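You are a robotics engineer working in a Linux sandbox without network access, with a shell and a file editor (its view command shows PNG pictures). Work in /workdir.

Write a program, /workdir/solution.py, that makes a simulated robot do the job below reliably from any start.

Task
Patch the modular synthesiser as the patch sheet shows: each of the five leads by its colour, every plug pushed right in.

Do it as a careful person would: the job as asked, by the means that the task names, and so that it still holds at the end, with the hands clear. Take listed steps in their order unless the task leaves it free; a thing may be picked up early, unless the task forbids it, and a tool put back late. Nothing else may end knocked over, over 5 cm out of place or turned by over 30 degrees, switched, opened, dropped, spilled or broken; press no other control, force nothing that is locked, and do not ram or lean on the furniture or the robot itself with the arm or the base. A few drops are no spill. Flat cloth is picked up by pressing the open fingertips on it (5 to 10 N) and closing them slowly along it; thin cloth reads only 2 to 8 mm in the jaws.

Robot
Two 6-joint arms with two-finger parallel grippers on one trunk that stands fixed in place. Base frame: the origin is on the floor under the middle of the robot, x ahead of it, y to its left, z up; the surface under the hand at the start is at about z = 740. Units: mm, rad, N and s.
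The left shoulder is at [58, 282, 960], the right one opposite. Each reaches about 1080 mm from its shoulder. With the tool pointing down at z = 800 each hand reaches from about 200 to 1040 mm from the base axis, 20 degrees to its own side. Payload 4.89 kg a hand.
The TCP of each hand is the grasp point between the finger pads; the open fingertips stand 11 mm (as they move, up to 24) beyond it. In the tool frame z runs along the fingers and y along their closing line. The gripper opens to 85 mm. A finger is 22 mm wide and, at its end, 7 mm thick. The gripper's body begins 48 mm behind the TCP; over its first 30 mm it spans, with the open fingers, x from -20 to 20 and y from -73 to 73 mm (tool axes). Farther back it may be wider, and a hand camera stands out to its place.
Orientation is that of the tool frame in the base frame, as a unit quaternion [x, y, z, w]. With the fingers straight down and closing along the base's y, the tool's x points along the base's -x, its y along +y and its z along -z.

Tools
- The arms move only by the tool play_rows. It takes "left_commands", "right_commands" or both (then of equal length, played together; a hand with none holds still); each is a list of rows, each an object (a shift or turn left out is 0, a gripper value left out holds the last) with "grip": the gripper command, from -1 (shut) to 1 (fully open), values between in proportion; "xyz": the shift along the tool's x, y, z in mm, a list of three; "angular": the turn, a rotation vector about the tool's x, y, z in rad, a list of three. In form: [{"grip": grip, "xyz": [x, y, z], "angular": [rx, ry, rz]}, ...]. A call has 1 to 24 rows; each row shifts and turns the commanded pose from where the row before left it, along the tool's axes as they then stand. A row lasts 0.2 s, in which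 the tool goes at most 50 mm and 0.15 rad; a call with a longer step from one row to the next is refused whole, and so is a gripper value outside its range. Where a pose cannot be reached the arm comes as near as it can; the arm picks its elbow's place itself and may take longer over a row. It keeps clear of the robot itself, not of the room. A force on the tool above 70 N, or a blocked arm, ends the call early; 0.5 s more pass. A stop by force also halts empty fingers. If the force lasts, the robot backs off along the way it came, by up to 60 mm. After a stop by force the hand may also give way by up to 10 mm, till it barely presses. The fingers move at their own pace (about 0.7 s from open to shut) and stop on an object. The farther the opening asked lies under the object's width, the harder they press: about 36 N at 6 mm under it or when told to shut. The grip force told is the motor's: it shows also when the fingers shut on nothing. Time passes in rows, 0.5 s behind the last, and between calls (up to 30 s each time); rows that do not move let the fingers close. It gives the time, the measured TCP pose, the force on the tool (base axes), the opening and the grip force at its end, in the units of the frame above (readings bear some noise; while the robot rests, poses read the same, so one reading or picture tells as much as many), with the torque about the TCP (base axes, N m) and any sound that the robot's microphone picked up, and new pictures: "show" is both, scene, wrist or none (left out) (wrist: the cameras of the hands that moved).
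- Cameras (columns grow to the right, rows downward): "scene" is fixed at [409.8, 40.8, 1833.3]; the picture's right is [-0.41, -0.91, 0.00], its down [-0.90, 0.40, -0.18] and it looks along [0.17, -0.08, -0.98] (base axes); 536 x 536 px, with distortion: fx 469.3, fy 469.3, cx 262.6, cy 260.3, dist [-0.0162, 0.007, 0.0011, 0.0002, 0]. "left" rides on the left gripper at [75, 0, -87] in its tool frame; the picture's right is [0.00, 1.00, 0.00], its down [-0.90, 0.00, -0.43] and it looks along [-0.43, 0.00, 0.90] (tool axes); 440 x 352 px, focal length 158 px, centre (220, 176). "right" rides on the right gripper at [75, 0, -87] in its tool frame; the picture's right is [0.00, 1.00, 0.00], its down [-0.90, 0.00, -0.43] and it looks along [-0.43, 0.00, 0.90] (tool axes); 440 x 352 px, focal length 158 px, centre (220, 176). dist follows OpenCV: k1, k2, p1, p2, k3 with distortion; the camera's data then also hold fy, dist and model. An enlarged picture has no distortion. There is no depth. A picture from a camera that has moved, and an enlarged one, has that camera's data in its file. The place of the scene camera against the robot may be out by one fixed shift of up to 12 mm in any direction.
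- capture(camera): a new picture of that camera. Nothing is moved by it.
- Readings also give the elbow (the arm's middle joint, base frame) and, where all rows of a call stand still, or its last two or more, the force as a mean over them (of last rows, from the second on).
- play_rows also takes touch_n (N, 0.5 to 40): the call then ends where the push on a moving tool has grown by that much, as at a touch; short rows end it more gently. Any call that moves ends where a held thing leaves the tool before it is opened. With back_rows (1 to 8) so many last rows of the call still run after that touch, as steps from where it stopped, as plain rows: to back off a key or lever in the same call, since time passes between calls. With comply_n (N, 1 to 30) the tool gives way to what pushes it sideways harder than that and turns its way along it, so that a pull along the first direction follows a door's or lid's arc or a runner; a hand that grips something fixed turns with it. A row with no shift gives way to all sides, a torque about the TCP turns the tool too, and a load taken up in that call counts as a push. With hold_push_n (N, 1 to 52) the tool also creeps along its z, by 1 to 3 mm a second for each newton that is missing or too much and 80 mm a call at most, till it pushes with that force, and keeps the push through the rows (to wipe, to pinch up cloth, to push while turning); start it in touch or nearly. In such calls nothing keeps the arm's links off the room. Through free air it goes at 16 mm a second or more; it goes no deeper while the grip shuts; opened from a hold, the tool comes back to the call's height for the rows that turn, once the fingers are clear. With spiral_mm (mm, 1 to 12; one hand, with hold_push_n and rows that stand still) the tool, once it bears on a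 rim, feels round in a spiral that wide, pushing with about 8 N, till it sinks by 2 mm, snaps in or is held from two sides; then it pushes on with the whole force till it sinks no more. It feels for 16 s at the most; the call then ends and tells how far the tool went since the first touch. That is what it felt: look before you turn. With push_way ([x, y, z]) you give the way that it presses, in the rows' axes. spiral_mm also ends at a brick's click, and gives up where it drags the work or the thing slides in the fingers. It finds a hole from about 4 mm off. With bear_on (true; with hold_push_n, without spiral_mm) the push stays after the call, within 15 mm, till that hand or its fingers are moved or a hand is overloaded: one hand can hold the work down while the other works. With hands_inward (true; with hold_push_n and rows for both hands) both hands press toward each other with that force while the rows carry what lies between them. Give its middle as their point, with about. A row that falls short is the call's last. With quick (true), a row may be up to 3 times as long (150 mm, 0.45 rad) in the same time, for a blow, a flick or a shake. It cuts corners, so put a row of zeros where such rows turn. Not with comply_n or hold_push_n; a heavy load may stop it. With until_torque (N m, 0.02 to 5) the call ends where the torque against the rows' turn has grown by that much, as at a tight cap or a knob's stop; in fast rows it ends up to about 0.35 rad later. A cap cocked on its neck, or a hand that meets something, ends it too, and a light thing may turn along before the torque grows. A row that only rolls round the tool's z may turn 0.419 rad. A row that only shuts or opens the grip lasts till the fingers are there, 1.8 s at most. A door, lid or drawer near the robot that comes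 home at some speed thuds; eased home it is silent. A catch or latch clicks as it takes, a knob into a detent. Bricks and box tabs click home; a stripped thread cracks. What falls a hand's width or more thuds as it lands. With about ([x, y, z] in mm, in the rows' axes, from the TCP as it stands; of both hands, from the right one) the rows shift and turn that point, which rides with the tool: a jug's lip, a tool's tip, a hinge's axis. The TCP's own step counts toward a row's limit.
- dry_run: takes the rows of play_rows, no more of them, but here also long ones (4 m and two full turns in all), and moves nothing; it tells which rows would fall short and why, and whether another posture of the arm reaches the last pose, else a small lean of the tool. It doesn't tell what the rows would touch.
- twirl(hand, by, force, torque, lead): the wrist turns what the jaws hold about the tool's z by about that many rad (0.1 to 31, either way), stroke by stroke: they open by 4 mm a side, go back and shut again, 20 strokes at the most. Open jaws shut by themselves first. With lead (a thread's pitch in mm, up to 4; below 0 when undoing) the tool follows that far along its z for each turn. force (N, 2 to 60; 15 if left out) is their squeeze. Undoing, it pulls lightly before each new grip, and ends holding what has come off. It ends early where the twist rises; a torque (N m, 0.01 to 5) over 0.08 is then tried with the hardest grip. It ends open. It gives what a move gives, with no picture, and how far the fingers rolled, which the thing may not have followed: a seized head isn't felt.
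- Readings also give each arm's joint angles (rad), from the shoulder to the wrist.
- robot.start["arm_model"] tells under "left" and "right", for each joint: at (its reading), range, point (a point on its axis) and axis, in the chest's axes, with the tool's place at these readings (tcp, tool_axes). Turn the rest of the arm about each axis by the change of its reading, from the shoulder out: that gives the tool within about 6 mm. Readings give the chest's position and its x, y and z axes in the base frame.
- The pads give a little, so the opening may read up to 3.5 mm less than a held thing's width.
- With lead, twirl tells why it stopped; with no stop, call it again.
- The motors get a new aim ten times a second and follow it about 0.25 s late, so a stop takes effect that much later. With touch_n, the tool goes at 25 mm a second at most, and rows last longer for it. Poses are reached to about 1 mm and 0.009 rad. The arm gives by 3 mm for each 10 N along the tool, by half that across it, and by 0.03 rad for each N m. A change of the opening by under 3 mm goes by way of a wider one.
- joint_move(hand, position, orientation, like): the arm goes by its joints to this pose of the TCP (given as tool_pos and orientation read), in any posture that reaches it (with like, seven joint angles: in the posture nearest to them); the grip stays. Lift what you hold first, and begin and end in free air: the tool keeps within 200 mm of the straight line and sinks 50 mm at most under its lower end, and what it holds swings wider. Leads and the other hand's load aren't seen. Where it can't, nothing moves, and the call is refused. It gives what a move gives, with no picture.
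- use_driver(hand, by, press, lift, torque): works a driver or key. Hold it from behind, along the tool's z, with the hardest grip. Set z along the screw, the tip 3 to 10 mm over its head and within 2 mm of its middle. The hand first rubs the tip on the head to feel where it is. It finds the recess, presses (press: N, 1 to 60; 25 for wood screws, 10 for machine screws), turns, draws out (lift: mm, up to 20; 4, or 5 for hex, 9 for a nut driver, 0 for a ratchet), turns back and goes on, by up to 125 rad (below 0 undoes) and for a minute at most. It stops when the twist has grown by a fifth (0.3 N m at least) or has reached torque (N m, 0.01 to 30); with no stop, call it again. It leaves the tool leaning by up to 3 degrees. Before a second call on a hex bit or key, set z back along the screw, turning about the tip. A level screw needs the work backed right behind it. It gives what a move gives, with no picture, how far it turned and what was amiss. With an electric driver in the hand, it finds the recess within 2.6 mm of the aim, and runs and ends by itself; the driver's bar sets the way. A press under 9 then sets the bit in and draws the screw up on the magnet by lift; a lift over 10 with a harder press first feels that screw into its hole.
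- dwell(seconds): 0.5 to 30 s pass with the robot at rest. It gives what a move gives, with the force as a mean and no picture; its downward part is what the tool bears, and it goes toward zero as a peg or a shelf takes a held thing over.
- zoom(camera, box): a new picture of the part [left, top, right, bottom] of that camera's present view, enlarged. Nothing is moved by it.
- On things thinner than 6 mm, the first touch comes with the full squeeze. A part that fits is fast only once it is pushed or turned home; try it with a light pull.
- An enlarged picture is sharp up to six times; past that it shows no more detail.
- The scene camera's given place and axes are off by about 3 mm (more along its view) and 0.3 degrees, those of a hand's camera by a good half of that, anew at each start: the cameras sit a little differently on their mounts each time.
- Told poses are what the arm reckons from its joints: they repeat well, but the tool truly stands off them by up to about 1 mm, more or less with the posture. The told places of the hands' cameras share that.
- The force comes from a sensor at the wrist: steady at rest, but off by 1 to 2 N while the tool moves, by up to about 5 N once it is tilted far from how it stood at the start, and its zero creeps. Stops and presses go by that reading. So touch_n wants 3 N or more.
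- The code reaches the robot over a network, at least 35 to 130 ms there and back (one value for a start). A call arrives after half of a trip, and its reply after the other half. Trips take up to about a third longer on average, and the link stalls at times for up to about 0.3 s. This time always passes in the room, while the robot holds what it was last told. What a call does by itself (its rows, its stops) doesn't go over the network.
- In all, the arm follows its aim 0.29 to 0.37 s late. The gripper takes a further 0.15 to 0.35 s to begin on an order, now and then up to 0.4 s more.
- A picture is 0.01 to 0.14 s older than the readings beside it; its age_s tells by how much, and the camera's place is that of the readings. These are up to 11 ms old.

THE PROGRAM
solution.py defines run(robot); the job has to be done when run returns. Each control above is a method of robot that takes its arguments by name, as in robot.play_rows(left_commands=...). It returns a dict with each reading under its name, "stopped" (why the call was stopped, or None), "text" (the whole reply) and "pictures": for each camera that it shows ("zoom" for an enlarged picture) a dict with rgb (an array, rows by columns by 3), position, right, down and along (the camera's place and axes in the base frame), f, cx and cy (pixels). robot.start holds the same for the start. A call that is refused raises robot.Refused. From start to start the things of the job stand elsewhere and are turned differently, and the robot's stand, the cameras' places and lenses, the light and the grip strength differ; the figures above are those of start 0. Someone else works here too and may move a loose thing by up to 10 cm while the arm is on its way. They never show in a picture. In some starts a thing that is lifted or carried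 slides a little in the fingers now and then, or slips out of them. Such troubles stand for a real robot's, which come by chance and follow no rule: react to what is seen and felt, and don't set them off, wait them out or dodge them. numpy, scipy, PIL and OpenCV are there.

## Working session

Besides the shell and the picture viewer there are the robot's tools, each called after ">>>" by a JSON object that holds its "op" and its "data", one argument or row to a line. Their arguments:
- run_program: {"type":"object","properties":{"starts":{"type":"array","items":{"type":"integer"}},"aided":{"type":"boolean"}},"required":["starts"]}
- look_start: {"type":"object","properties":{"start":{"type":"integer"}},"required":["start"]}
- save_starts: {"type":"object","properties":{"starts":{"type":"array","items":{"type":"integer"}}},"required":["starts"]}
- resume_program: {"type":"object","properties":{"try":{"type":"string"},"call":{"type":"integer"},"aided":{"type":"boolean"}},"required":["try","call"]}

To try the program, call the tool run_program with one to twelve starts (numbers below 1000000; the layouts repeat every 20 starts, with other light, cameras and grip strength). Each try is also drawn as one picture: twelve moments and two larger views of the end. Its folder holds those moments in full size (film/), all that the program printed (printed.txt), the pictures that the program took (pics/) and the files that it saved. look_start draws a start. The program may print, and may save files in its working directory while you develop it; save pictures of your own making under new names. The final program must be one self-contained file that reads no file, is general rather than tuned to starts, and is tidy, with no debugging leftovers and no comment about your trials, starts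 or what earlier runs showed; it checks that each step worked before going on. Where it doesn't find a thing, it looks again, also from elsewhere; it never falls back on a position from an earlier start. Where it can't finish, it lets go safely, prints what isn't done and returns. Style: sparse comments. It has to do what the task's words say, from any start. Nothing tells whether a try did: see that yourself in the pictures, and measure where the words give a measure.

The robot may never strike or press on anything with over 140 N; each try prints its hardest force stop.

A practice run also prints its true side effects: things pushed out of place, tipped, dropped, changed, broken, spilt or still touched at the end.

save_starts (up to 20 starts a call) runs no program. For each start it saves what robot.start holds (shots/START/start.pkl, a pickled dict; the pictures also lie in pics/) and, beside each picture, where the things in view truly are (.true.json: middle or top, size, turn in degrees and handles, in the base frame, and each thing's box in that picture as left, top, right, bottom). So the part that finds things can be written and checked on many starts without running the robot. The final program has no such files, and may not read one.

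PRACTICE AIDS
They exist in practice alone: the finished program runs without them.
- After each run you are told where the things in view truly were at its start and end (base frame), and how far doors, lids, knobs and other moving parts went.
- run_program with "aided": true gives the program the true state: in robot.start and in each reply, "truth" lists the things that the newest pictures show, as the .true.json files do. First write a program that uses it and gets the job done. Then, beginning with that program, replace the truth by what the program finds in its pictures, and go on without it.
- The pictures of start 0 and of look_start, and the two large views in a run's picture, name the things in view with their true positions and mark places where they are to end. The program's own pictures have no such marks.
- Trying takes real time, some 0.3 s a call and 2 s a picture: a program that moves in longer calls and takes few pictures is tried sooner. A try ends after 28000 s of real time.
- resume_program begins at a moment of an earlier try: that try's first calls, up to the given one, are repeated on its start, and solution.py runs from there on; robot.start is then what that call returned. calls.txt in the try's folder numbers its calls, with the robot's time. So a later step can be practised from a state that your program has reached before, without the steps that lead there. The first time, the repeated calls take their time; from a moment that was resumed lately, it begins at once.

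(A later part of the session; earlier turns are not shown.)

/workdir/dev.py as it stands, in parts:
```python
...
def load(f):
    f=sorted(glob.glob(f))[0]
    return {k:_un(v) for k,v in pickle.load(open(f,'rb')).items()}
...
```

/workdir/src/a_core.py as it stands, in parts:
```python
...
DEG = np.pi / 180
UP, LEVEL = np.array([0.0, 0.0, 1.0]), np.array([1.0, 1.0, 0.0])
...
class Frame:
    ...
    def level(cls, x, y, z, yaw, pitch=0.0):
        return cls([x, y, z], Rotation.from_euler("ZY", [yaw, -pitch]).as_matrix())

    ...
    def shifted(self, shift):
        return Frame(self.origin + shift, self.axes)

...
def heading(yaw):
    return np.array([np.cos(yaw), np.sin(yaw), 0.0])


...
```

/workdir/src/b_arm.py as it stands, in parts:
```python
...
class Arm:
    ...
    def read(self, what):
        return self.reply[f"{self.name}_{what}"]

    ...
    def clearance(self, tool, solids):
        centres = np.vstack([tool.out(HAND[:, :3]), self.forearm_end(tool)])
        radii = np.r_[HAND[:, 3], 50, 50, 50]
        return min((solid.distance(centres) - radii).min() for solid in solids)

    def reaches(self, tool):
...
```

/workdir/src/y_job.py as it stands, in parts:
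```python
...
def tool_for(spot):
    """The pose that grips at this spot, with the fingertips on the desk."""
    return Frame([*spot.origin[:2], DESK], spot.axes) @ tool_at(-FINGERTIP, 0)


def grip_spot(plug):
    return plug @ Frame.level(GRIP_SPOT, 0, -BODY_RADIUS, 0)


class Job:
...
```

>>> {"op": "run_program", "data": {
  "starts": [1000,1103,1205,1307,1408,1509,1610,1711,1813,1914]
}}

```text
start 1000: the program ran to its end; ended at 461 s after 322 calls; force stops 0; side effects: none; picture: runs/026_start1000/film.png
truly, at the start (base frame, mm): yellow patch lead middle [543.0, -167.0, 742.0]; yellow patch plug middle [647.0, -121.0, 745.0], turned 104.0 degrees; yellow patch plug middle [657.0, -157.0, 745.0], turned 104.0 degrees; green patch lead middle [644.0, 392.0, 742.0]; green patch plug middle [754.0, 366.0, 745.0], turned 68.0 degrees; green patch plug middle [740.0, 331.0, 745.0], turned 68.0 degrees; blue patch lead middle [594.0, -343.0, 742.0]; blue patch plug middle [704.0, -374.0, 745.0], turned 65.0 degrees; blue patch plug middle [688.0, -408.0, 745.0], turned 65.0 degrees; red patch lead middle [538.0, 253.0, 742.0]; red patch plug middle [641.0, 302.0, 745.0], turned 106.0 degrees; red patch plug middle [651.0, 265.0, 745.0], turned 106.0 degrees; white patch lead middle [740.0, -215.0, 742.0]; white patch plug middle [821.0, -296.0, 745.0], turned 54.0 degrees; blue mixer knob middle [590.0, 512.0, 749.0], turned -147.0 degrees; modular synthesiser middle [784.0, 34.0, 812.0], turned -84.0 degrees
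truly, at the end (base frame, mm): yellow patch lead middle [605.0, 153.0, 766.0]; yellow patch plug middle [714.0, 134.0, 782.0], turned 95.0 degrees; yellow patch plug middle [708.0, 195.0, 782.0], turned -85.0 degrees; green patch lead middle [608.0, 106.0, 761.0]; green patch plug middle [711.0, 164.0, 782.0], turned 96.0 degrees; green patch plug middle [720.0, 73.0, 782.0], turned 96.0 degrees; blue patch lead middle [625.0, 12.0, 769.0]; blue patch plug middle [732.0, -48.0, 782.0], turned -84.0 degrees; blue patch plug middle [717.0, 104.0, 782.0], turned 96.0 degrees; red patch lead middle [618.0, 11.0, 766.0]; red patch plug middle [726.0, 13.0, 782.0], turned 96.0 degrees; red patch plug middle [723.0, 43.0, 782.0], turned -85.0 degrees; white patch lead middle [626.0, -58.0, 767.0]; white patch plug middle [736.0, -79.0, 782.0], turned -83.0 degrees; white patch plug middle [729.0, -18.0, 782.0], turned 96.0 degrees
All five leads are patched.

start 1103: the program ran to its end; ended at 464 s after 324 calls; force stops 0; side effects: none; picture: runs/026_start1103/film.png
truly, at the start (base frame, mm): yellow patch lead middle [615.0, -141.0, 742.0]; yellow patch plug middle [714.0, -133.0, 745.0], turned 109.0 degrees; yellow patch plug middle [727.0, -169.0, 745.0], turned 109.0 degrees; green patch lead middle [520.0, 536.0, 742.0]; green patch plug middle [627.0, 496.0, 745.0], turned 60.0 degrees; green patch plug middle [608.0, 463.0, 745.0], turned 60.0 degrees; blue patch lead middle [539.0, -216.0, 745.0]; blue patch plug middle [645.0, -261.0, 745.0], turned 58.0 degrees; blue patch plug middle [621.0, -292.0, 745.0], turned 56.0 degrees; red patch lead middle [507.0, 407.0, 742.0]; red patch plug middle [620.0, 399.0, 745.0],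 turned 76.0 degrees; red patch plug middle [611.0, 362.0, 745.0], turned 76.0 degrees; white patch lead middle [554.0, -241.0, 743.0]; white patch plug middle [637.0, -162.0, 746.0], turned 122.0 degrees; white patch plug middle [659.0, -196.0, 745.0], turned 124.0 degrees; modular synthesiser middle [632.0, 129.0, 812.0], turned -80.0 degrees
truly, at the end (base frame, mm): yellow patch lead middle [445.0, 266.0, 763.0]; yellow patch plug middle [544.0, 283.0, 782.0], turned 101.0 degrees; yellow patch plug middle [555.0, 224.0, 782.0], turned 100.0 degrees; green patch lead middle [452.0, 187.0, 759.0]; green patch plug middle [550.0, 254.0, 782.0], turned 100.0 degrees; green patch plug middle [565.0, 163.0, 782.0], turned 100.0 degrees; blue patch lead middle [474.0, 93.0, 768.0]; blue patch plug middle [587.0, 43.0, 782.0], turned -80.0 degrees; blue patch plug middle [560.0, 194.0, 782.0], turned 100.0 degrees; red patch lead middle [469.0, 94.0, 766.0]; red patch plug middle [577.0, 104.0, 782.0], turned 100.0 degrees; red patch plug middle [571.0, 133.0, 782.0], turned -80.0 degrees; white patch lead middle [483.0, 26.0, 767.0]; white patch plug middle [593.0, 13.0, 782.0], turned -81.0 degrees; white patch plug middle [582.0, 73.0, 782.0], turned 100.0 degrees; red mixer knob middle [490.0, 665.0, 749.0], turned -156.0 degrees
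All five leads are patched.

start 1205: the program ran to its end; ended at 590 s after 399 calls; force stops 1, the hardest at 86 N; side effects: none; picture: runs/026_start1205/film.png
truly, at the start (base frame, mm): yellow patch lead middle [643.0, -167.0, 744.0]; green patch lead middle [763.0, 480.0, 742.0]; green patch plug middle [869.0, 441.0, 745.0], turned 60.0 degrees; green patch plug middle [851.0, 408.0, 745.0], turned 60.0 degrees; blue patch lead middle [746.0, -270.0, 742.0]; red patch lead middle [745.0, 279.0, 742.0]; red patch plug middle [833.0, 351.0, 745.0], turned 120.0 degrees; red patch plug middle [852.0, 318.0, 745.0], turned 120.0 degrees; white patch lead middle [589.0, -179.0, 743.0]; white patch plug middle [692.0, -229.0, 745.0], turned 57.0 degrees; white patch plug middle [670.0, -257.0, 745.0], turned 58.0 degrees; modular synthesiser middle [745.0, 71.0, 812.0], turned -91.0 degrees
truly, at the end (base frame, mm): yellow patch lead middle [585.0, 214.0, 765.0]; yellow patch plug middle [692.0, 180.0, 782.0], turned 89.0 degrees; yellow patch plug middle [693.0, 242.0, 782.0], turned -92.0 degrees; green patch lead middle [583.0, 167.0, 759.0]; green patch plug middle [692.0, 211.0, 782.0], turned 88.0 degrees; green patch plug middle [689.0, 120.0, 782.0], turned 88.0 degrees; blue patch lead middle [586.0, 74.0, 771.0]; blue patch plug middle [685.0, -2.0, 782.0], turned -91.0 degrees; blue patch plug middle [691.0, 150.0, 782.0], turned 88.0 degrees; red patch lead middle [580.0, 61.0, 762.0]; red patch plug middle [687.0, 59.0, 782.0], turned -92.0 degrees; red patch plug middle [688.0, 89.0, 782.0], turned -92.0 degrees; white patch lead middle [578.0, 2.0, 769.0]; white patch plug middle [684.0, -33.0, 782.0], turned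 -92.0 degrees; white patch plug middle [686.0, 28.0, 782.0], turned 88.0 degrees
Trying again: the left arm was stopped: stopped in row 16 (left hand): the force on the tool passed its limit at 86 N (the readings are from after the stop); the commanded pose is now the measured one.
All five leads are patched.

start 1307: the program ran to its end; ended at 560 s after 371 calls; force stops 0; side effects: none; picture: runs/026_start1307/film.png
truly, at the start (base frame, mm): yellow patch lead middle [535.0, -256.0, 742.0]; yellow patch plug middle [649.0, -247.0, 745.0], turned 85.0 degrees; yellow patch plug middle [646.0, -285.0, 745.0], turned 85.0 degrees; green patch lead middle [612.0, 375.0, 742.0]; green patch plug middle [713.0, 322.0, 745.0], turned 53.0 degrees; green patch plug middle [690.0, 292.0, 745.0], turned 53.0 degrees; blue patch lead middle [656.0, -459.0, 742.0]; blue patch plug middle [754.0, -400.0, 745.0], turned 111.0 degrees; blue patch plug middle [767.0, -435.0, 745.0], turned 111.0 degrees; red patch lead middle [646.0, 231.0, 742.0]; white patch lead middle [575.0, -324.0, 742.0]; white patch plug middle [686.0, -347.0, 745.0], turned 68.0 degrees; white patch plug middle [672.0, -383.0, 745.0], turned 68.0 degrees; modular synthesiser middle [636.0, -15.0, 812.0], turned -91.0 degrees
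truly, at the end (base frame, mm): yellow patch lead middle [471.0, 123.0, 762.0]; yellow patch plug middle [581.0, 154.0, 782.0], turned 89.0 degrees; yellow patch plug middle [579.0, 93.0, 782.0], turned 89.0 degrees; green patch lead middle [471.0, 81.0, 760.0]; green patch plug middle [580.0, 124.0, 782.0], turned 89.0 degrees; green patch plug middle [578.0, 32.0, 782.0], turned 89.0 degrees; blue patch lead middle [474.0, -16.0, 769.0]; blue patch plug middle [575.0, -90.0, 782.0], turned -91.0 degrees; blue patch plug middle [578.0, 63.0, 782.0], turned 89.0 degrees; red patch lead middle [469.0, -18.0, 764.0]; red patch plug middle [576.0, -29.0, 782.0], turned 89.0 degrees; red patch plug middle [577.0, 2.0, 782.0], turned -93.0 degrees; white patch lead middle [469.0, -89.0, 765.0]; white patch plug middle [574.0, -120.0, 782.0], turned -90.0 degrees; white patch plug middle [574.0, -59.0, 782.0], turned 89.0 degrees; red mixer knob middle [490.0, 515.0, 749.0], turned -156.0 degrees
All five leads are patched.

start 1408: the program ran to its end; ended at 565 s after 368 calls; force stops 0; side effects: none; picture: runs/026_start1408/film.png
truly, at the start (base frame, mm): yellow patch lead middle [600.0, -202.0, 742.0]; yellow patch plug middle [714.0, -198.0, 745.0], turned 82.0 degrees; yellow patch plug middle [709.0, -235.0, 745.0], turned 82.0 degrees; green patch lead middle [673.0, 432.0, 742.0]; green patch plug middle [757.0, 355.0, 745.0], turned 57.0 degrees; blue patch lead middle [552.0, -402.0, 742.0]; blue patch plug middle [651.0, -346.0, 745.0], turned 110.0 degrees; blue patch plug middle [664.0, -381.0, 745.0], turned 110.0 degrees; red patch lead middle [590.0, 259.0, 742.0]; red patch plug middle [697.0, 298.0, 745.0], turned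 100.0 degrees; white patch lead middle [689.0, -299.0, 742.0]; white patch plug middle [800.0, -275.0, 745.0], turned 93.0 degrees; white patch plug middle [802.0, -313.0, 745.0], turned 93.0 degrees; modular synthesiser middle [705.0, 23.0, 812.0], turned -91.0 degrees
truly, at the end (base frame, mm): yellow patch lead middle [541.0, 165.0, 767.0]; yellow patch plug middle [649.0, 192.0, 782.0], turned 88.0 degrees; yellow patch plug middle [647.0, 131.0, 782.0], turned -91.0 degrees; green patch lead middle [539.0, 115.0, 761.0]; green patch plug middle [648.0, 162.0, 782.0], turned 89.0 degrees; green patch plug middle [646.0, 70.0, 782.0], turned 89.0 degrees; blue patch lead middle [539.0, 29.0, 771.0]; blue patch plug middle [647.0, 101.0, 782.0], turned 89.0 degrees; blue patch plug middle [643.0, -52.0, 782.0], turned 89.0 degrees; red patch lead middle [537.0, 25.0, 765.0]; red patch plug middle [645.0, 9.0, 782.0], turned 89.0 degrees; red patch plug middle [645.0, 40.0, 782.0], turned -94.0 degrees; white patch lead middle [537.0, -49.0, 767.0]; white patch plug middle [643.0, -82.0, 782.0], turned -91.0 degrees; white patch plug middle [644.0, -21.0, 782.0], turned 89.0 degrees; red mixer knob middle [540.0, 565.0, 749.0], turned -156.0 degrees
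All five leads are patched.

start 1509: the program ran to its end; ended at 602 s after 382 calls; force stops 0; side effects: none; picture: runs/026_start1509/film.png
truly, at the start (base frame, mm): yellow patch lead middle [570.0, -215.0, 742.0]; yellow patch plug middle [657.0, -141.0, 745.0], turned 121.0 degrees; yellow patch plug middle [676.0, -173.0, 745.0], turned 121.0 degrees; green patch lead middle [726.0, 420.0, 742.0]; green patch plug middle [839.0, 429.0, 745.0], turned 85.0 degrees; green patch plug middle [836.0, 391.0, 745.0], turned 85.0 degrees; blue patch lead middle [646.0, -358.0, 742.0]; blue patch plug middle [756.0, -325.0, 745.0], turned 97.0 degrees; blue patch plug middle [760.0, -363.0, 745.0], turned 97.0 degrees; red patch lead middle [772.0, 273.0, 742.0]; red patch plug middle [857.0, 348.0, 745.0], turned 121.0 degrees; red patch plug middle [877.0, 315.0, 745.0], turned 122.0 degrees; white patch lead middle [698.0, -287.0, 742.0]; white patch plug middle [792.0, -222.0, 745.0], turned 115.0 degrees; white patch plug middle [808.0, -257.0, 745.0], turned 115.0 degrees; modular synthesiser middle [778.0, 79.0, 812.0], turned -91.0 degrees
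truly, at the end (base frame, mm): yellow patch lead middle [616.0, 217.0, 762.0]; yellow patch plug middle [726.0, 249.0, 782.0], turned 89.0 degrees; yellow patch plug middle [724.0, 188.0, 782.0], turned 89.0 degrees; green patch lead middle [615.0, 172.0, 760.0]; green patch plug middle [724.0, 218.0, 782.0], turned 89.0 degrees; green patch plug middle [723.0, 127.0, 782.0], turned 88.0 degrees; blue patch lead middle [617.0, 87.0, 763.0]; blue patch plug middle [723.0, 158.0, 782.0], turned 88.0 degrees; blue patch plug middle [719.0, 5.0, 782.0], turned 88.0 degrees; red patch lead middle [613.0, 88.0, 762.0]; red patch plug middle [721.0, 66.0, 782.0], turned -91.0 degrees; red patch plug middle [721.0, 97.0, 782.0], turned -92.0 degrees; white patch lead middle [610.0, 12.0, 763.0]; white patch plug middle [720.0, 36.0, 782.0], turned 88.0 degrees; white patch plug middle [718.0, -25.0, 782.0], turned 88.0 degrees
All five leads are patched.

start 1610: the program ran to its end; ended at 546 s after 367 calls; force stops 0; side effects: none; picture: runs/026_start1610/film.png
truly, at the start (base frame, mm): yellow patch lead middle [520.0, -251.0, 744.0]; yellow patch plug middle [634.0, -243.0, 745.0], turned 86.0 degrees; yellow patch plug middle [631.0, -264.0, 745.0], turned 91.0 degrees; green patch lead middle [619.0, 332.0, 742.0]; green patch plug middle [732.0, 320.0, 745.0], turned 74.0 degrees; green patch plug middle [722.0, 284.0, 745.0], turned 74.0 degrees; blue patch lead middle [625.0, -323.0, 742.0]; blue patch plug middle [733.0, -352.0, 745.0], turned 66.0 degrees; blue patch plug middle [722.0, -386.0, 745.0], turned 66.0 degrees; red patch lead middle [536.0, 239.0, 742.0]; red patch plug middle [649.0, 252.0, 745.0], turned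 87.0 degrees; red patch plug middle [647.0, 214.0, 745.0], turned 87.0 degrees; white patch lead middle [603.0, -267.0, 744.0]; white patch plug middle [716.0, -267.0, 745.0], turned 84.0 degrees; white patch plug middle [715.0, -280.0, 745.0], turned 90.0 degrees; modular synthesiser middle [644.0, -18.0, 812.0], turned -84.0 degrees
truly, at the end (base frame, mm): yellow patch lead middle [467.0, 98.0, 767.0]; yellow patch plug middle [574.0, 83.0, 782.0], turned 95.0 degrees; yellow patch plug middle [569.0, 144.0, 782.0], turned -84.0 degrees; green patch lead middle [469.0, 58.0, 759.0]; green patch plug middle [572.0, 113.0, 782.0], turned 96.0 degrees; green patch plug middle [581.0, 22.0, 782.0], turned 96.0 degrees; blue patch lead middle [485.0, -38.0, 770.0]; blue patch plug middle [592.0, -99.0, 782.0], turned -84.0 degrees; blue patch plug middle [578.0, 53.0, 782.0], turned 96.0 degrees; red patch lead middle [478.0, -40.0, 766.0]; red patch plug middle [586.0, -38.0, 782.0], turned 95.0 degrees; red patch plug middle [583.0, -8.0, 782.0], turned -85.0 degrees; white patch lead middle [484.0, -103.0, 764.0]; white patch plug middle [595.0, -129.0, 782.0], turned -85.0 degrees; white patch plug middle [589.0, -69.0, 782.0], turned -84.0 degrees; red mixer knob middle [490.0, 515.0, 749.0], turned -156.0 degrees
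All five leads are patched.

start 1711: the program ran to its end; ended at 615 s after 391 calls; force stops 0; side effects: none; picture: runs/026_start1711/film.png
truly, at the start (base frame, mm): yellow patch lead middle [513.0, -95.0, 742.0]; yellow patch plug middle [625.0, -77.0, 745.0], turned 89.0 degrees; yellow patch plug middle [625.0, -115.0, 745.0], turned 89.0 degrees; green patch lead middle [471.0, 395.0, 742.0]; green patch plug middle [581.0, 369.0, 745.0], turned 67.0 degrees; green patch plug middle [567.0, 334.0, 745.0], turned 67.0 degrees; blue patch lead middle [709.0, -301.0, 742.0]; red patch lead middle [666.0, 231.0, 743.0]; red patch plug middle [764.0, 289.0, 745.0], turned 111.0 degrees; red patch plug middle [778.0, 253.0, 745.0], turned 111.0 degrees; white patch lead middle [723.0, -220.0, 742.0]
truly, at the end (base frame, mm): yellow patch lead middle [560.0, 159.0, 767.0]; yellow patch plug middle [667.0, 126.0, 782.0], turned 90.0 degrees; yellow patch plug middle [666.0, 187.0, 782.0], turned -91.0 degrees; green patch lead middle [559.0, 110.0, 760.0]; green patch plug middle [667.0, 157.0, 782.0], turned 90.0 degrees; green patch plug middle [667.0, 65.0, 782.0], turned 90.0 degrees; blue patch lead middle [568.0, 14.0, 766.0]; blue patch plug middle [667.0, -57.0, 782.0], turned -89.0 degrees; blue patch plug middle [667.0, 96.0, 782.0], turned 90.0 degrees; red patch lead middle [562.0, 33.0, 777.0]; red patch plug middle [667.0, 4.0, 782.0], turned -90.0 degrees; red patch plug middle [667.0, 35.0, 782.0], turned 91.0 degrees; white patch lead middle [560.0, -59.0, 768.0]; white patch plug middle [667.0, -87.0, 782.0], turned -90.0 degrees; white patch plug middle [667.0, -26.0, 782.0], turned 90.0 degrees; red mixer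 knob middle [540.0, 565.0, 749.0], turned -156.0 degrees
Trying again: the lead snagged or slipped as it was lifted.
All five leads are patched.

start 1813: the program ran to its end; ended at 575 s after 367 calls; force stops 0; side effects: none; picture: runs/026_start1813/film.png
truly, at the start (base frame, mm): yellow patch lead middle [507.0, -143.0, 742.0]; yellow patch plug middle [621.0, -137.0, 745.0], turned 84.0 degrees; yellow patch plug middle [616.0, -174.0, 745.0], turned 84.0 degrees; green patch lead middle [501.0, 367.0, 742.0]; green patch plug middle [579.0, 449.0, 745.0], turned 127.0 degrees; green patch plug middle [602.0, 418.0, 745.0], turned 127.0 degrees; blue patch lead middle [453.0, -358.0, 742.0]; blue patch plug middle [554.0, -304.0, 745.0], turned 109.0 degrees; blue patch plug middle [566.0, -340.0, 745.0], turned 109.0 degrees; red patch lead middle [655.0, 368.0, 742.0]; white patch lead middle [550.0, -261.0, 742.0]; white patch plug middle [654.0, -214.0, 745.0], turned 105.0 degrees; white patch plug middle [663.0, -251.0, 745.0], turned 105.0 degrees; modular synthesiser middle [640.0, 82.0, 812.0], turned -91.0 degrees
truly, at the end (base frame, mm): yellow patch lead middle [478.0, 224.0, 765.0]; yellow patch plug middle [582.0, 250.0, 782.0], turned -90.0 degrees; yellow patch plug middle [581.0, 189.0, 782.0], turned -91.0 degrees; green patch lead middle [482.0, 156.0, 772.0]; green patch plug middle [581.0, 128.0, 782.0], turned 89.0 degrees; green patch plug middle [582.0, 220.0, 782.0], turned -91.0 degrees; blue patch lead middle [474.0, 88.0, 773.0]; blue patch plug middle [581.0, 159.0, 782.0], turned 90.0 degrees; blue patch plug middle [580.0, 6.0, 782.0], turned 89.0 degrees; red patch lead middle [477.0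, 88.0, 770.0]; red patch plug middle [579.0, 67.0, 782.0], turned 89.0 degrees; red patch plug middle [581.0, 98.0, 782.0], turned -91.0 degrees; white patch lead middle [471.0, 11.0, 761.0]; white patch plug middle [580.0, 37.0, 782.0], turned 89.0 degrees; white patch plug middle [579.0, -24.0, 782.0], turned 89.0 degrees; red mixer knob middle [490.0, 615.0, 749.0], turned -156.0 degrees
All five leads are patched.

start 1914: the program ran to its end; ended at 505 s after 344 calls; force stops 0; side effects: none; picture: runs/026_start1914/film.png
truly, at the start (base frame, mm): yellow patch lead middle [582.0, -83.0, 742.0]; yellow patch plug middle [694.0, -61.0, 745.0], turned 92.0 degrees; yellow patch plug middle [695.0, -99.0, 745.0], turned 92.0 degrees; green patch lead middle [699.0, 422.0, 742.0]; green patch plug middle [800.0, 469.0, 745.0], turned 111.0 degrees; blue patch lead middle [621.0, -320.0, 742.0]; blue patch plug middle [724.0, -272.0, 745.0], turned 106.0 degrees; blue patch plug middle [735.0, -308.0, 745.0], turned 106.0 degrees; red patch lead middle [539.0, 342.0, 742.0]; red patch plug middle [644.0, 385.0, 745.0], turned 103.0 degrees; red patch plug middle [652.0, 348.0, 745.0], turned 103.0 degrees; white patch lead middle [544.0, -239.0, 742.0]; white patch plug middle [631.0, -166.0, 745.0], turned 120.0 degrees; white patch plug middle [650.0, -199.0, 745.0], turned 120.0 degrees; blue mixer knob middle [590.0, 612.0, 749.0], turned -147.0 degrees; red mixer knob middle [645.0, 612.0, 749.0], turned -112.0 degrees
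truly, at the end (base frame, mm): yellow patch lead middle [638.0, 263.0, 767.0]; yellow patch plug middle [743.0, 231.0, 782.0], turned 89.0 degrees; yellow patch plug middle [745.0, 292.0, 782.0], turned -91.0 degrees; green patch lead middle [643.0, 214.0, 761.0]; green patch plug middle [742.0, 170.0, 782.0], turned 88.0 degrees; green patch plug middle [744.0, 262.0, 782.0], turned 89.0 degrees; blue patch lead middle [636.0, 129.0, 763.0]; blue patch plug middle [742.0, 201.0, 782.0], turned 88.0 degrees; blue patch plug middle [739.0, 49.0, 782.0], turned 88.0 degrees; red patch lead middle [632.0, 124.0, 763.0]; red patch plug middle [740.0, 109.0, 782.0], turned -91.0 degrees; red patch plug middle [741.0, 140.0, 782.0], turned -91.0 degrees; white patch lead middle [630.0, 55.0, 763.0]; white patch plug middle [740.0, 79.0, 782.0], turned 88.0 degrees; white patch plug middle [738.0, 18.0, 782.0], turned 88.0 degrees
All five leads are patched.
```

```bash
cd /workdir; cp solution.py old/solution_026.py; ls runs/026_start1205 runs/026_start1205/film; grep -n -i "limit\|stopped" runs/026_start1205/calls.txt | head -5 | cut -c1-200; sed -n 1,12p runs/026_start1205/calls.txt | cut -c1-250; cat runs/026_start1205/printed.txt
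```

```text
runs/026_start1205:
calls.txt
film
film.png
pics
printed.txt
solution.py

runs/026_start1205/film:
00_0s.png
01_22s.png
02_59s.png
03_84s.png
04_109s.png
05_146s.png
06_194s.png
07_260s.png
08_329s.png
09_408s.png
10_484s.png
11_590s.png
1 1.5 s play_rows
2 1.5 s zoom
3 2.5 s play_rows
4 2.5 s zoom
5 5.9 s play_rows
6 7.7 s play_rows
7 7.8 s zoom
8 10.5 s play_rows
9 10.5 s zoom
10 12.2 s play_rows
11 12.3 s zoom
12 14.4 s play_rows
Trying again: the left arm was stopped: stopped in row 16 (left hand): the force on the tool passed its limit at 86 N (the readings are from after the stop); the commanded pose is now the measured one.
All five leads are patched.
```

View /workdir/runs/026_start1205/film.png

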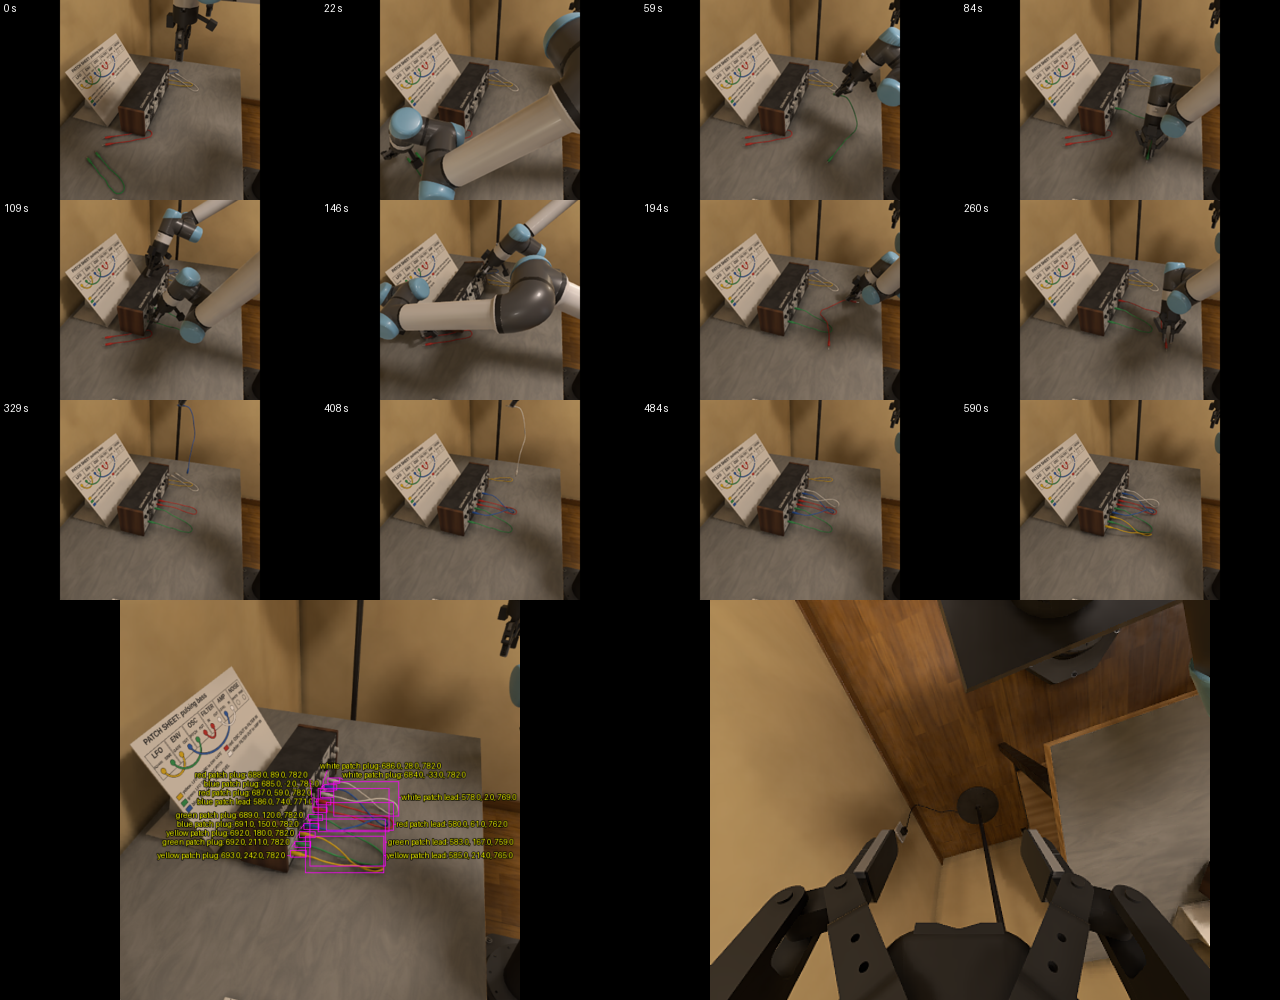

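```bash
cd /workdir && awk '{printf "%s:%s%s ", $1, $2, ($4=="zoom"?"z":"")}' runs/026_start1205/calls.txt | cut -c1-2400; echo; ls runs/026_start1205/pics | head -8; ls runs/026_start1205/pics | wc -l; python3 - <<'E'
import json,glob
for f in sorted(glob.glob('/workdir/runs/026_start1205/pics/*.json'))[:75]:
    d=json.load(open(f)); 
    p=d.get('position') or d
    print(f.split('/')[-1][:-5], p, end=' | ')
E
```

```text
1:1.5 2:1.5z 3:2.5 4:2.5z 5:5.9 6:7.7 7:7.8z 8:10.5 9:10.5z 10:12.2 11:12.3z 12:14.4 13:14.5z 14:14.8z 15:16.9 16:17.1z 17:17.2z 18:17.4z 19:17.4z 20:17.6z 21:17.7z 22:17.8z 23:17.9z 24:18.0z 25:18.1z 26:18.2z 27:18.3z 28:22.4 29:22.5z 30:24.1 31:24.1z 32:25.6 33:27.0 34:29.2 35:30.4 36:52.6 37:54.9 38:58.8 39:60.4 40:60.5z 41:62.0 42:62.0z 43:63.8 44:66.5 45:67.6 46:68.6 47:69.8 48:71.1 49:73.2 50:73.2z 51:73.3z 52:73.4z 53:73.5z 54:77.4 55:77.5z 56:79.1 57:79.1z 58:80.6 59:82.0 60:83.9 61:85.2 62:88.9 63:88.9z 64:90.4 65:90.5z 66:92.1 67:94.8 68:95.8 69:96.7 70:97.5 71:98.4 72:102.8 73:104.1 74:106.9 75:108.1 76:109.0 77:109.9 78:114.3 79:116.0 80:117.2 81:119.7 82:119.8z 83:119.9z 84:120.0z 85:120.2z 86:120.3z 87:120.4z 88:120.5z 89:120.6z 90:120.7z 91:120.8z 92:120.9z 93:121.0z 94:126.9 95:128.6 96:129.9 97:132.1 98:133.3 99:135.6 100:137.6 101:139.8 102:142.4 103:145.7 104:158.1 105:161.6 106:166.0 107:180.4 108:186.7 109:188.8 110:193.7 111:194.9 112:196.2 113:199.8 114:199.9z 115:200.1z 116:200.2z 117:200.3z 118:200.4z 119:200.5z 120:200.7z 121:200.8z 122:200.9z 123:201.0z 124:201.1z 125:201.2z 126:206.1 127:206.1z 128:207.7 129:207.8z 130:209.2 131:210.5 132:212.4 133:214.3 134:232.6 135:234.1 136:237.9 137:239.6 138:239.7z 139:241.1 140:241.2z 141:242.9 142:245.6 143:246.7 144:247.5 145:248.8 146:250.0 147:252.1 148:252.2z 149:252.2z 150:252.3z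 151:252.4z 152:256.5 153:256.6z 154:258.2 155:258.2z 156:259.6 157:260.9 158:262.9 159:264.2 160:268.3 161:268.5z 162:270.0 163:270.0z 164:271.7 165:274.6 166:275.6 167:276.5 168:277.8 169:279.0 170:281.7 171:281.8z 172:281.9z 173:282.0z 174:282.1z 175:282.2z 176:282.4z 177:282.4z 178:282.6z 179:282.7z 180:282.8z 181:282.9z 182:283.0z 183:285.7 184:288.3 185:290.8 186:293.2 187:293.3z 188:293.4z 189:293.6z 190:293.7z 191:293.8z 192:293.9z 193:294.0z 194:294.1z 195:294.2z 196:294.4z 197:294.5z 198:294.6z 199:298.5 200:298.6z 201:300.2 202:300.2z 203:301.8 204:303.1 205:304.9 206:306.1 207:328.8 208:330.9 209:334.9 210:336.3 211:336.4z 212:337.9 213:337.9z 214:339.6 215:342.3 216:343.4 217:344.2 218:345.5 219:346.7 220:348.8 221:348.9z 222:349.0z 223:349.0z 224:349.1z 225:352.8 226:352.9z 227:354.5 228:354.5z 229:355.9 230:357.2 231:359.0 232:360.3 233:363.8 234:363.9z 235:365.3 236:365.4z 237:367.1 238:369.7 239:370.8 240:371.6 241:372.9 242:374.1 243:376.9 244:377.0z 245:377.2z 246:377.3z 247:377.4z 248:377.5

000_left.json
000_left.png
000_right.json
000_right.png
000_scene.json
000_scene.png
002_zoom.json
002_zoom.png
360
000_left [498.8, 195.0, 1217.4] | 000_right [450.9, -194.5, 1242.2] | 000_scene [470.2, 834.8, 1452.8] | 002_zoom [450.9, -194.5, 1242.2] | 004_zoom [498.8, 195.0, 1217.4] | 008_zoom [320.1, 40.4, 1108.4] | 010_zoom [479.7, 165.1, 958.6] | 013_zoom [479.1, -16.2, 957.8] | 015_zoom [549.1, 75.8, 1160.2] | 016_zoom [549.1, 75.7, 1159.9] | 018_zoom [590.8, 315.1, 1308.2] | 019_zoom [591.0, 315.1, 1308.0] | 020_zoom [590.9, 315.0, 1308.1] | 022_zoom [591.0, 315.0, 1308.1] | 023_zoom [591.0, 314.9, 1308.1] | 024_zoom [591.0, 314.9, 1308.1] | 025_zoom [591.0, 314.9, 1308.1] | 026_zoom [591.0, 314.9, 1308.1] | 027_zoom [591.0, 314.9, 1308.1] | 028_zoom [591.0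, 314.9, 1308.1] | 029_zoom [591.0, 314.9, 1308.1] | 030_zoom [591.0, 314.9, 1308.1] | 033_zoom [771.5, 516.1, 876.1] | 035_zoom [718.5, 419.6, 874.1] | 047_zoom [474.8, 124.1, 955.0] | 049_zoom [517.4, 137.5, 901.2] | 059_zoom [431.0, 291.2, 1108.5] | 060_zoom [431.0, 291.2, 1108.6] | 061_zoom [431.1, 291.2, 1108.6] | 062_zoom [431.1, 291.1, 1108.6] | 065_zoom [444.7, 199.7, 874.9] | 067_zoom [555.4, 198.3, 874.6] | 074_zoom [475.0, 214.7, 954.6] | 077_zoom [519.0, 228.1, 900.8] | 098_zoom [589.7, 315.0, 1308.5] | 099_zoom [589.9, 315.0, 1308.3] | 100_zoom [589.8, 315.0, 1308.3] | 101_zoom [589.9, 314.9, 1308.3] | 102_zoom [589.9, 315.0, 1308.3] | 103_zoom [589.9, 315.0, 1308.3] | 104_zoom [590.0, 315.0, 1308.3] | 105_zoom [590.0, 315.0, 1308.2] | 106_zoom [590.0, 315.0, 1308.2] | 107_zoom [590.0, 315.0, 1308.2] | 108_zoom [590.0, 315.0, 1308.2] | 109_zoom [590.0, 315.0, 1308.2] | 136_zoom [588.9, 314.5, 1308.8] | 137_zoom [588.9, 314.3, 1308.9] | 138_zoom [589.0, 314.3, 1308.8] | 139_zoom [588.9, 314.3, 1308.8] | 140_zoom [588.9, 314.2, 1308.8] | 141_zoom [588.9, 314.3, 1308.8] | 142_zoom [588.9, 314.3, 1308.8] | 143_zoom [588.9, 314.3, 1308.8] | 144_zoom [588.9, 314.3, 1308.8] | 145_zoom [588.9, 314.3, 1308.8] | 146_zoom [588.9, 314.3, 1308.8] | 147_zoom [588.9, 314.3, 1308.8] | 150_zoom [469.3, 120.7, 874.7] | 152_zoom [578.2, 137.0, 876.0] | 162_zoom [472.8, 62.6, 955.1] | 164_zoom [516.1, 76.1, 901.5] | 173_zoom [408.5, 209.8, 1109.0] | 174_zoom [408.5, 209.8, 1109.1] | 175_zoom [408.5, 209.7, 1109.1] | 176_zoom [408.6, 209.7, 1109.1] | 178_zoom [402.7, 115.5, 875.3] | 180_zoom [512.4, 135.9, 874.9] | 187_zoom [474.5, 93.8, 954.7] | 189_zoom [518.0, 109.0, 899.9] | 198_zoom [594.3, 315.6, 1308.8] | 199_zoom [594.5, 315.6, 1308.6] | 200_zoom [594.5, 315.5, 1308.6] |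 201_zoom [594.5, 315.5, 1308.6] | 202_zoom [594.5, 315.5, 1308.5] | 
```

```bash
cd /workdir && awk 'NR>240{ if($4=="zoom"){z++} else { if(z){printf "(%dz) ", z; z=0}; printf "%s:%s ", $1, $2}}' runs/026_start1205/calls.txt; echo; python3 - <<'E'
import json,glob
last=None
for f in sorted(glob.glob('/workdir/runs/026_start1205/pics/*.json'))[110:]:
    d=json.load(open(f)); 
    p=[round(x) for x in d['position']]
    if last is None or max(abs(a-b) for a,b in zip(p,last))>3: print(f.split('/')[-1][:-5], p, end=' | ')
    last=p
E
```

```text
241:372.9 242:374.1 243:376.9 (12z) 256:381.5 (1z) 258:383.3 (1z) 260:385.0 261:386.4 262:388.3 263:389.6 264:408.3 265:410.2 266:414.1 267:415.8 (1z) 269:417.3 (1z) 271:419.0 272:421.6 273:422.7 274:423.6 275:425.0 276:426.3 277:428.3 (4z) 282:433.2 (1z) 284:435.0 (1z) 286:436.5 287:437.7 288:439.5 289:440.8 290:445.2 (1z) 292:446.8 (1z) 294:448.6 295:451.1 296:452.2 297:453.0 298:454.3 299:455.6 300:458.2 (12z) 313:462.2 314:464.5 315:467.3 316:471.1 317:474.6 318:477.2 (12z) 331:481.7 332:484.3 333:486.8 334:489.5 (12z) 347:494.2 (1z) 349:495.9 (1z) 351:497.8 352:499.1 353:501.2 354:502.5 355:521.5 356:524.8 357:528.7 358:530.3 (1z) 360:531.9 (1z) 362:533.6 363:536.4 364:537.4 365:538.3 366:540.4 367:541.6 368:543.7 (4z) 373:547.5 374:549.8 375:552.6 376:557.2 (1z) 378:558.9 (1z) 380:560.4 381:561.9 382:563.8 383:565.0 384:569.5 (1z) 386:571.0 (1z) 388:572.8 389:575.7 390:576.7 391:577.6 392:579.3 393:580.6 394:582.6 (1z) 396:584.5 (1z) 398:587.0 399:589.6 
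280_zoom [582, -164, 1309] | 289_zoom [567, -193, 875] | 291_zoom [508, -287, 876] | 302_zoom [475, 34, 955] | 304_zoom [518, 48, 900] | 312_zoom [422, -129, 1109] | 318_zoom [545, -31, 875] | 320_zoom [447, 20, 875] | 326_zoom [473, -27, 954] | 328_zoom [516, -13, 900] | 337_zoom [578, -163, 1309] | 355_zoom [632, 333, 1308] | 372_zoom [614, -186, 1309] | 385_zoom [634, -194, 876] | 387_zoom [629, -305, 874] | 397_zoom [481, 248, 955] | 399_zoom [525, 262, 901] | 407_zoom [428, 125, 1107] | 416_zoom [555, 241, 876] | 418_zoom [458, 296, 875] | 424_zoom [480, 186, 955] | 426_zoom [523, 201, 900] | 435_zoom [581, 184, 1004] | 437_zoom [577, 32, 1004] | 
```

```bash
cd /workdir && cat > solution.py <<'E'
def run(robot):
    print(robot.start["text"][:1500])
    for c in ("scene","left","right"): robot.capture(camera=c)
E
```

```text
(no output)
```

>>> {"op": "resume_program", "data": {
  "try": "026_start1205",
  "call": 316,
  "aided": true
}}

```text
start 1205: the program ran to its end; ended at 471 s after 3 calls; force stops 1, the hardest at 86 N; side effects: synth is still touched; picture: runs/027_start1205/film.png
truly, at the start (base frame, mm): yellow patch lead middle [643.0, -167.0, 744.0]; green patch lead middle [763.0, 480.0, 742.0]; green patch plug middle [869.0, 441.0, 745.0], turned 60.0 degrees; green patch plug middle [851.0, 408.0, 745.0], turned 60.0 degrees; blue patch lead middle [746.0, -270.0, 742.0]; red patch lead middle [745.0, 279.0, 742.0]; red patch plug middle [833.0, 351.0, 745.0], turned 120.0 degrees; red patch plug middle [852.0, 318.0, 745.0], turned 120.0 degrees; white patch lead middle [589.0, -179.0, 743.0]; white patch plug middle [692.0, -229.0, 745.0], turned 57.0 degrees; white patch plug middle [670.0, -257.0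, 745.0], turned 58.0 degrees; modular synthesiser middle [745.0, 71.0, 812.0], turned -91.0 degrees
truly, at the end (base frame, mm): yellow patch lead middle [648.0, -208.0, 744.0]; yellow patch plug middle [755.0, -166.0, 745.0], turned -66.0 degrees; yellow patch plug middle [755.0, -199.0, 745.0], turned -92.0 degrees; green patch lead middle [582.0, 167.0, 761.0]; green patch plug middle [692.0, 211.0, 782.0], turned 88.0 degrees; green patch plug middle [689.0, 120.0, 782.0], turned 88.0 degrees; blue patch lead middle [586.0, 74.0, 771.0]; blue patch plug middle [685.0, -2.0, 782.0], turned -91.0 degrees; blue patch plug middle [691.0, 150.0, 782.0], turned 88.0 degrees; red patch lead middle [580.0, 61.0, 762.0]; red patch plug middle [687.0, 59.0, 782.0], turned -92.0 degrees; red patch plug middle [688.0, 89.0, 782.0], turned -92.0 degrees; white patch lead middle [578.0, 3.0, 769.0]; white patch plug middle [684.0, -33.0, 782.0], turned -93.0 degrees; white patch plug middle [686.0, 28.0, 782.0], turned 88.0 degrees; modular synthesiser middle [747.0, 72.0, 812.0], turned -92.0 degrees
time_s: 471.1
left_tool_pos: [749.1, -141.0, 898.4]
left_orientation: [0.009, 0.96, 0.006, 0.281]
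left_force: [1.7, 0.8, 0.0]
left_torque: [-0.13, 0.2, -0.08]
left_finger_gap: 52.4
left_grip_force: 0.4
left_joint angles: [0.62, 0.911, 0.0, 1.091, 2.48, 1.895, 0.52]
left_elbow: [329.1, 219.0, 1220.1]
right_tool_pos: [259.5, -599.6, 980.7]
right_orientation: [0.174, 0.985, 0.0, 0.0]
right_force: [1.1, 0.6, 0.1]
right_torque: [-0.08, 0.12, -0.01]
right_finger_gap: 85.2
right_grip_force: 0.1
right_joint angles: [-1.258, -0.634, 0.0, 2.409, 1.775, 1.571, -0.909]
right_elbow: [-10.0, -178.1, 1303.1]
left joints allow a turn about the tool's z of: [3.491, -2.443]
chest position: [0.7, 0.4, 959.9]
chest axes: [[1.0, -0.0001, -0.0009], [0.0001, 1.0, -0.0003], [0.0009, 0.0003, 1.0]]
stops so far: 1, the hardest at 86 N
stopped in row 16 (left hand): the force on the tool passed its limit at 86 N (the readings are from after the stop); the commanded pose is now the measured one
```

View /workdir/runs/027_start1205/film.png

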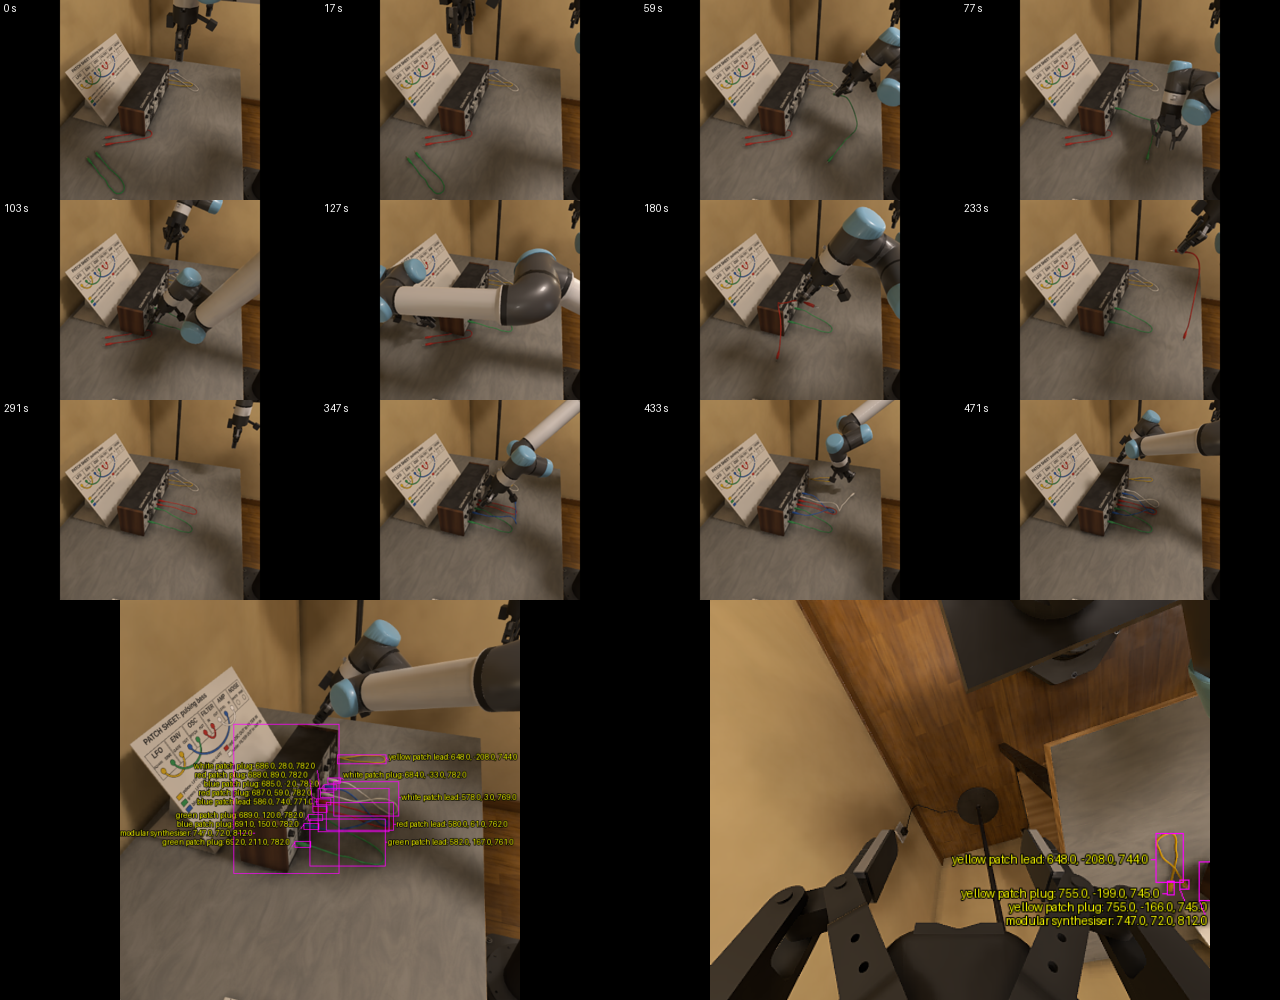

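```bash
cd /workdir && cp old/solution_026.py solution.py; ls runs/027_start1205/pics runs/027_start1205/film; cat dev.py
```

```text
runs/027_start1205/film:
00_0s.png
01_17s.png
02_59s.png
03_77s.png
04_103s.png
05_127s.png
06_180s.png
07_233s.png
08_291s.png
09_347s.png
10_433s.png
11_471s.png

runs/027_start1205/pics:
354_scene.json
354_scene.png
355_left.json
355_left.png
356_right.json
356_right.png
import pickle,glob,sys,os,time
src=''.join(open(f).read() for f in sorted(glob.glob('/workdir/src/*.py')) if 'z_dev' not in f)
exec(compile(src,'src','exec'))
np.set_printoptions(suppress=True, linewidth=200)
VERB=[False]
def log(*a):
    if VERB[0]: print(*a)
KEPT=[]
def keep(name,image=None,**k): KEPT.append((name,image))
def truth_of(n): return []
I3=Frame(np.zeros(3),np.eye(3))
def _un(v):
    if isinstance(v,dict) and 'rgb' in v: return Picture(v,I3)
    if isinstance(v,tuple) and len(v)==3 and isinstance(v[0],str) and v[0]=='frame': return Frame(v[1],v[2])
    if isinstance(v,list): return [_un(x) for x in v]
    return v
def load(f):
    f=sorted(glob.glob(f))[0]
    return {k:_un(v) for k,v in pickle.load(open(f,'rb')).items()}
def u8(im,g=1): 
    im=np.nan_to_num(np.asarray(im,float))
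    if im.ndim==2: im=np.dstack([im]*3)
    return np.ascontiguousarray((im*g).clip(0,255).astype(np.uint8)[::-1,::-1,::-1])
def show(ims,cols=3,out='/workdir/tmp/m.png',scale=1):
    h=max(i.shape[0] for i in ims); w=max(i.shape[1] for i in ims)
    ims=[np.pad(i,((0,h-i.shape[0]+2),(0,w-i.shape[1]+2),(0,0))) for i in ims]
    while len(ims)%cols: ims.append(0*ims[0])
    m=np.vstack([np.hstack(ims[i:i+cols]) for i in range(0,len(ims),cols)])
    if scale!=1: m=cv2.resize(m,None,fx=scale,fy=scale,interpolation=cv2.INTER_AREA)
    cv2.imwrite(out,m)
class FakeArm(Arm):
    def __init__(s,tool,pics,name='right'):
        st=pickle.load(open('/workdir/shots/0/start.pkl','rb'))
        class R: start=st
        Arm.__init__(s,R,name); s._tool=tool; s.pics=pics; s.aim=tool
    pose=property(lambda s: s._tool if hasattr(s,'_tool') else Arm.pose.fget(s))
    def enlarge(s,pixel,times):
        p=s.pics[0]; s.pics=s.pics[1:]+[p]; return p
def plan_of(f,name='right'):
    d=load(f); solids=[Solid(d['solids'][0],-14,112,390,144),Solid(d['solids'][1],0,195,420,265,SHEET_LEAN)]
    return Plan(FakeArm(d['tool'],d['pics'],name),d['panel'],solids,d['low'],d['high']),d
```

```bash
cd /workdir && cat > tmp/v1.py <<'E'
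exec(open('/workdir/dev.py').read())
st=pickle.load(open('/workdir/shots/5/start.pkl','rb'))
class R: start=st
job=Job(R)
yaw=-2*DEG
job.panel=Frame.level(*(np.array([747,72,740])-50.2*heading(yaw)),yaw)
job.sheet=job.panel@Frame.level(160,0,0,0)
plug=Frame.level(765,-199,745,-2*DEG); spot=grip_spot(plug)
for arm in (job.arm,job.idle):
    print(arm.name, arm.clearance(tool_for(spot),job.solids).round(), arm.reaches(tool_for(spot).shifted(UP*50)))
    above=tool_for(spot).shifted(UP*70)
    for y in (110,55,0,-55,-110):
        p=above@Frame.level(0,y,0,0); print('  ',y,p.origin.round(),arm.clearance(p,job.solids).round(),arm.reaches(p))
E
python3 tmp/v1.py; cat > solution.py <<'E'
import numpy as np
def run(robot):
    r=robot.capture(camera="scene")
    for t in r["truth"]:
        if "plug" in t["name"] or "modular" in t["name"]: print({k:v for k,v in t.items() if k in ("name","centre","yaw","tilt")})
E
```

```text
left 7.0 True
   110 [744. -88. 837.] -20.0 True
   55 [ 742. -143.  837.] -20.0 True
   0 [ 740. -198.  837.] 7.0 True
   -55 [ 738. -253.  837.] 62.0 True
   -110 [ 736. -308.  837.] 79.0 False
right 7.0 True
   110 [744. -88. 837.] -20.0 True
   55 [ 742. -143.  837.] -20.0 True
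   0 [ 740. -198.  837.] 7.0 True
   -55 [ 738. -253.  837.] 62.0 True
   -110 [ 736. -308.  837.] 117.0 True
```

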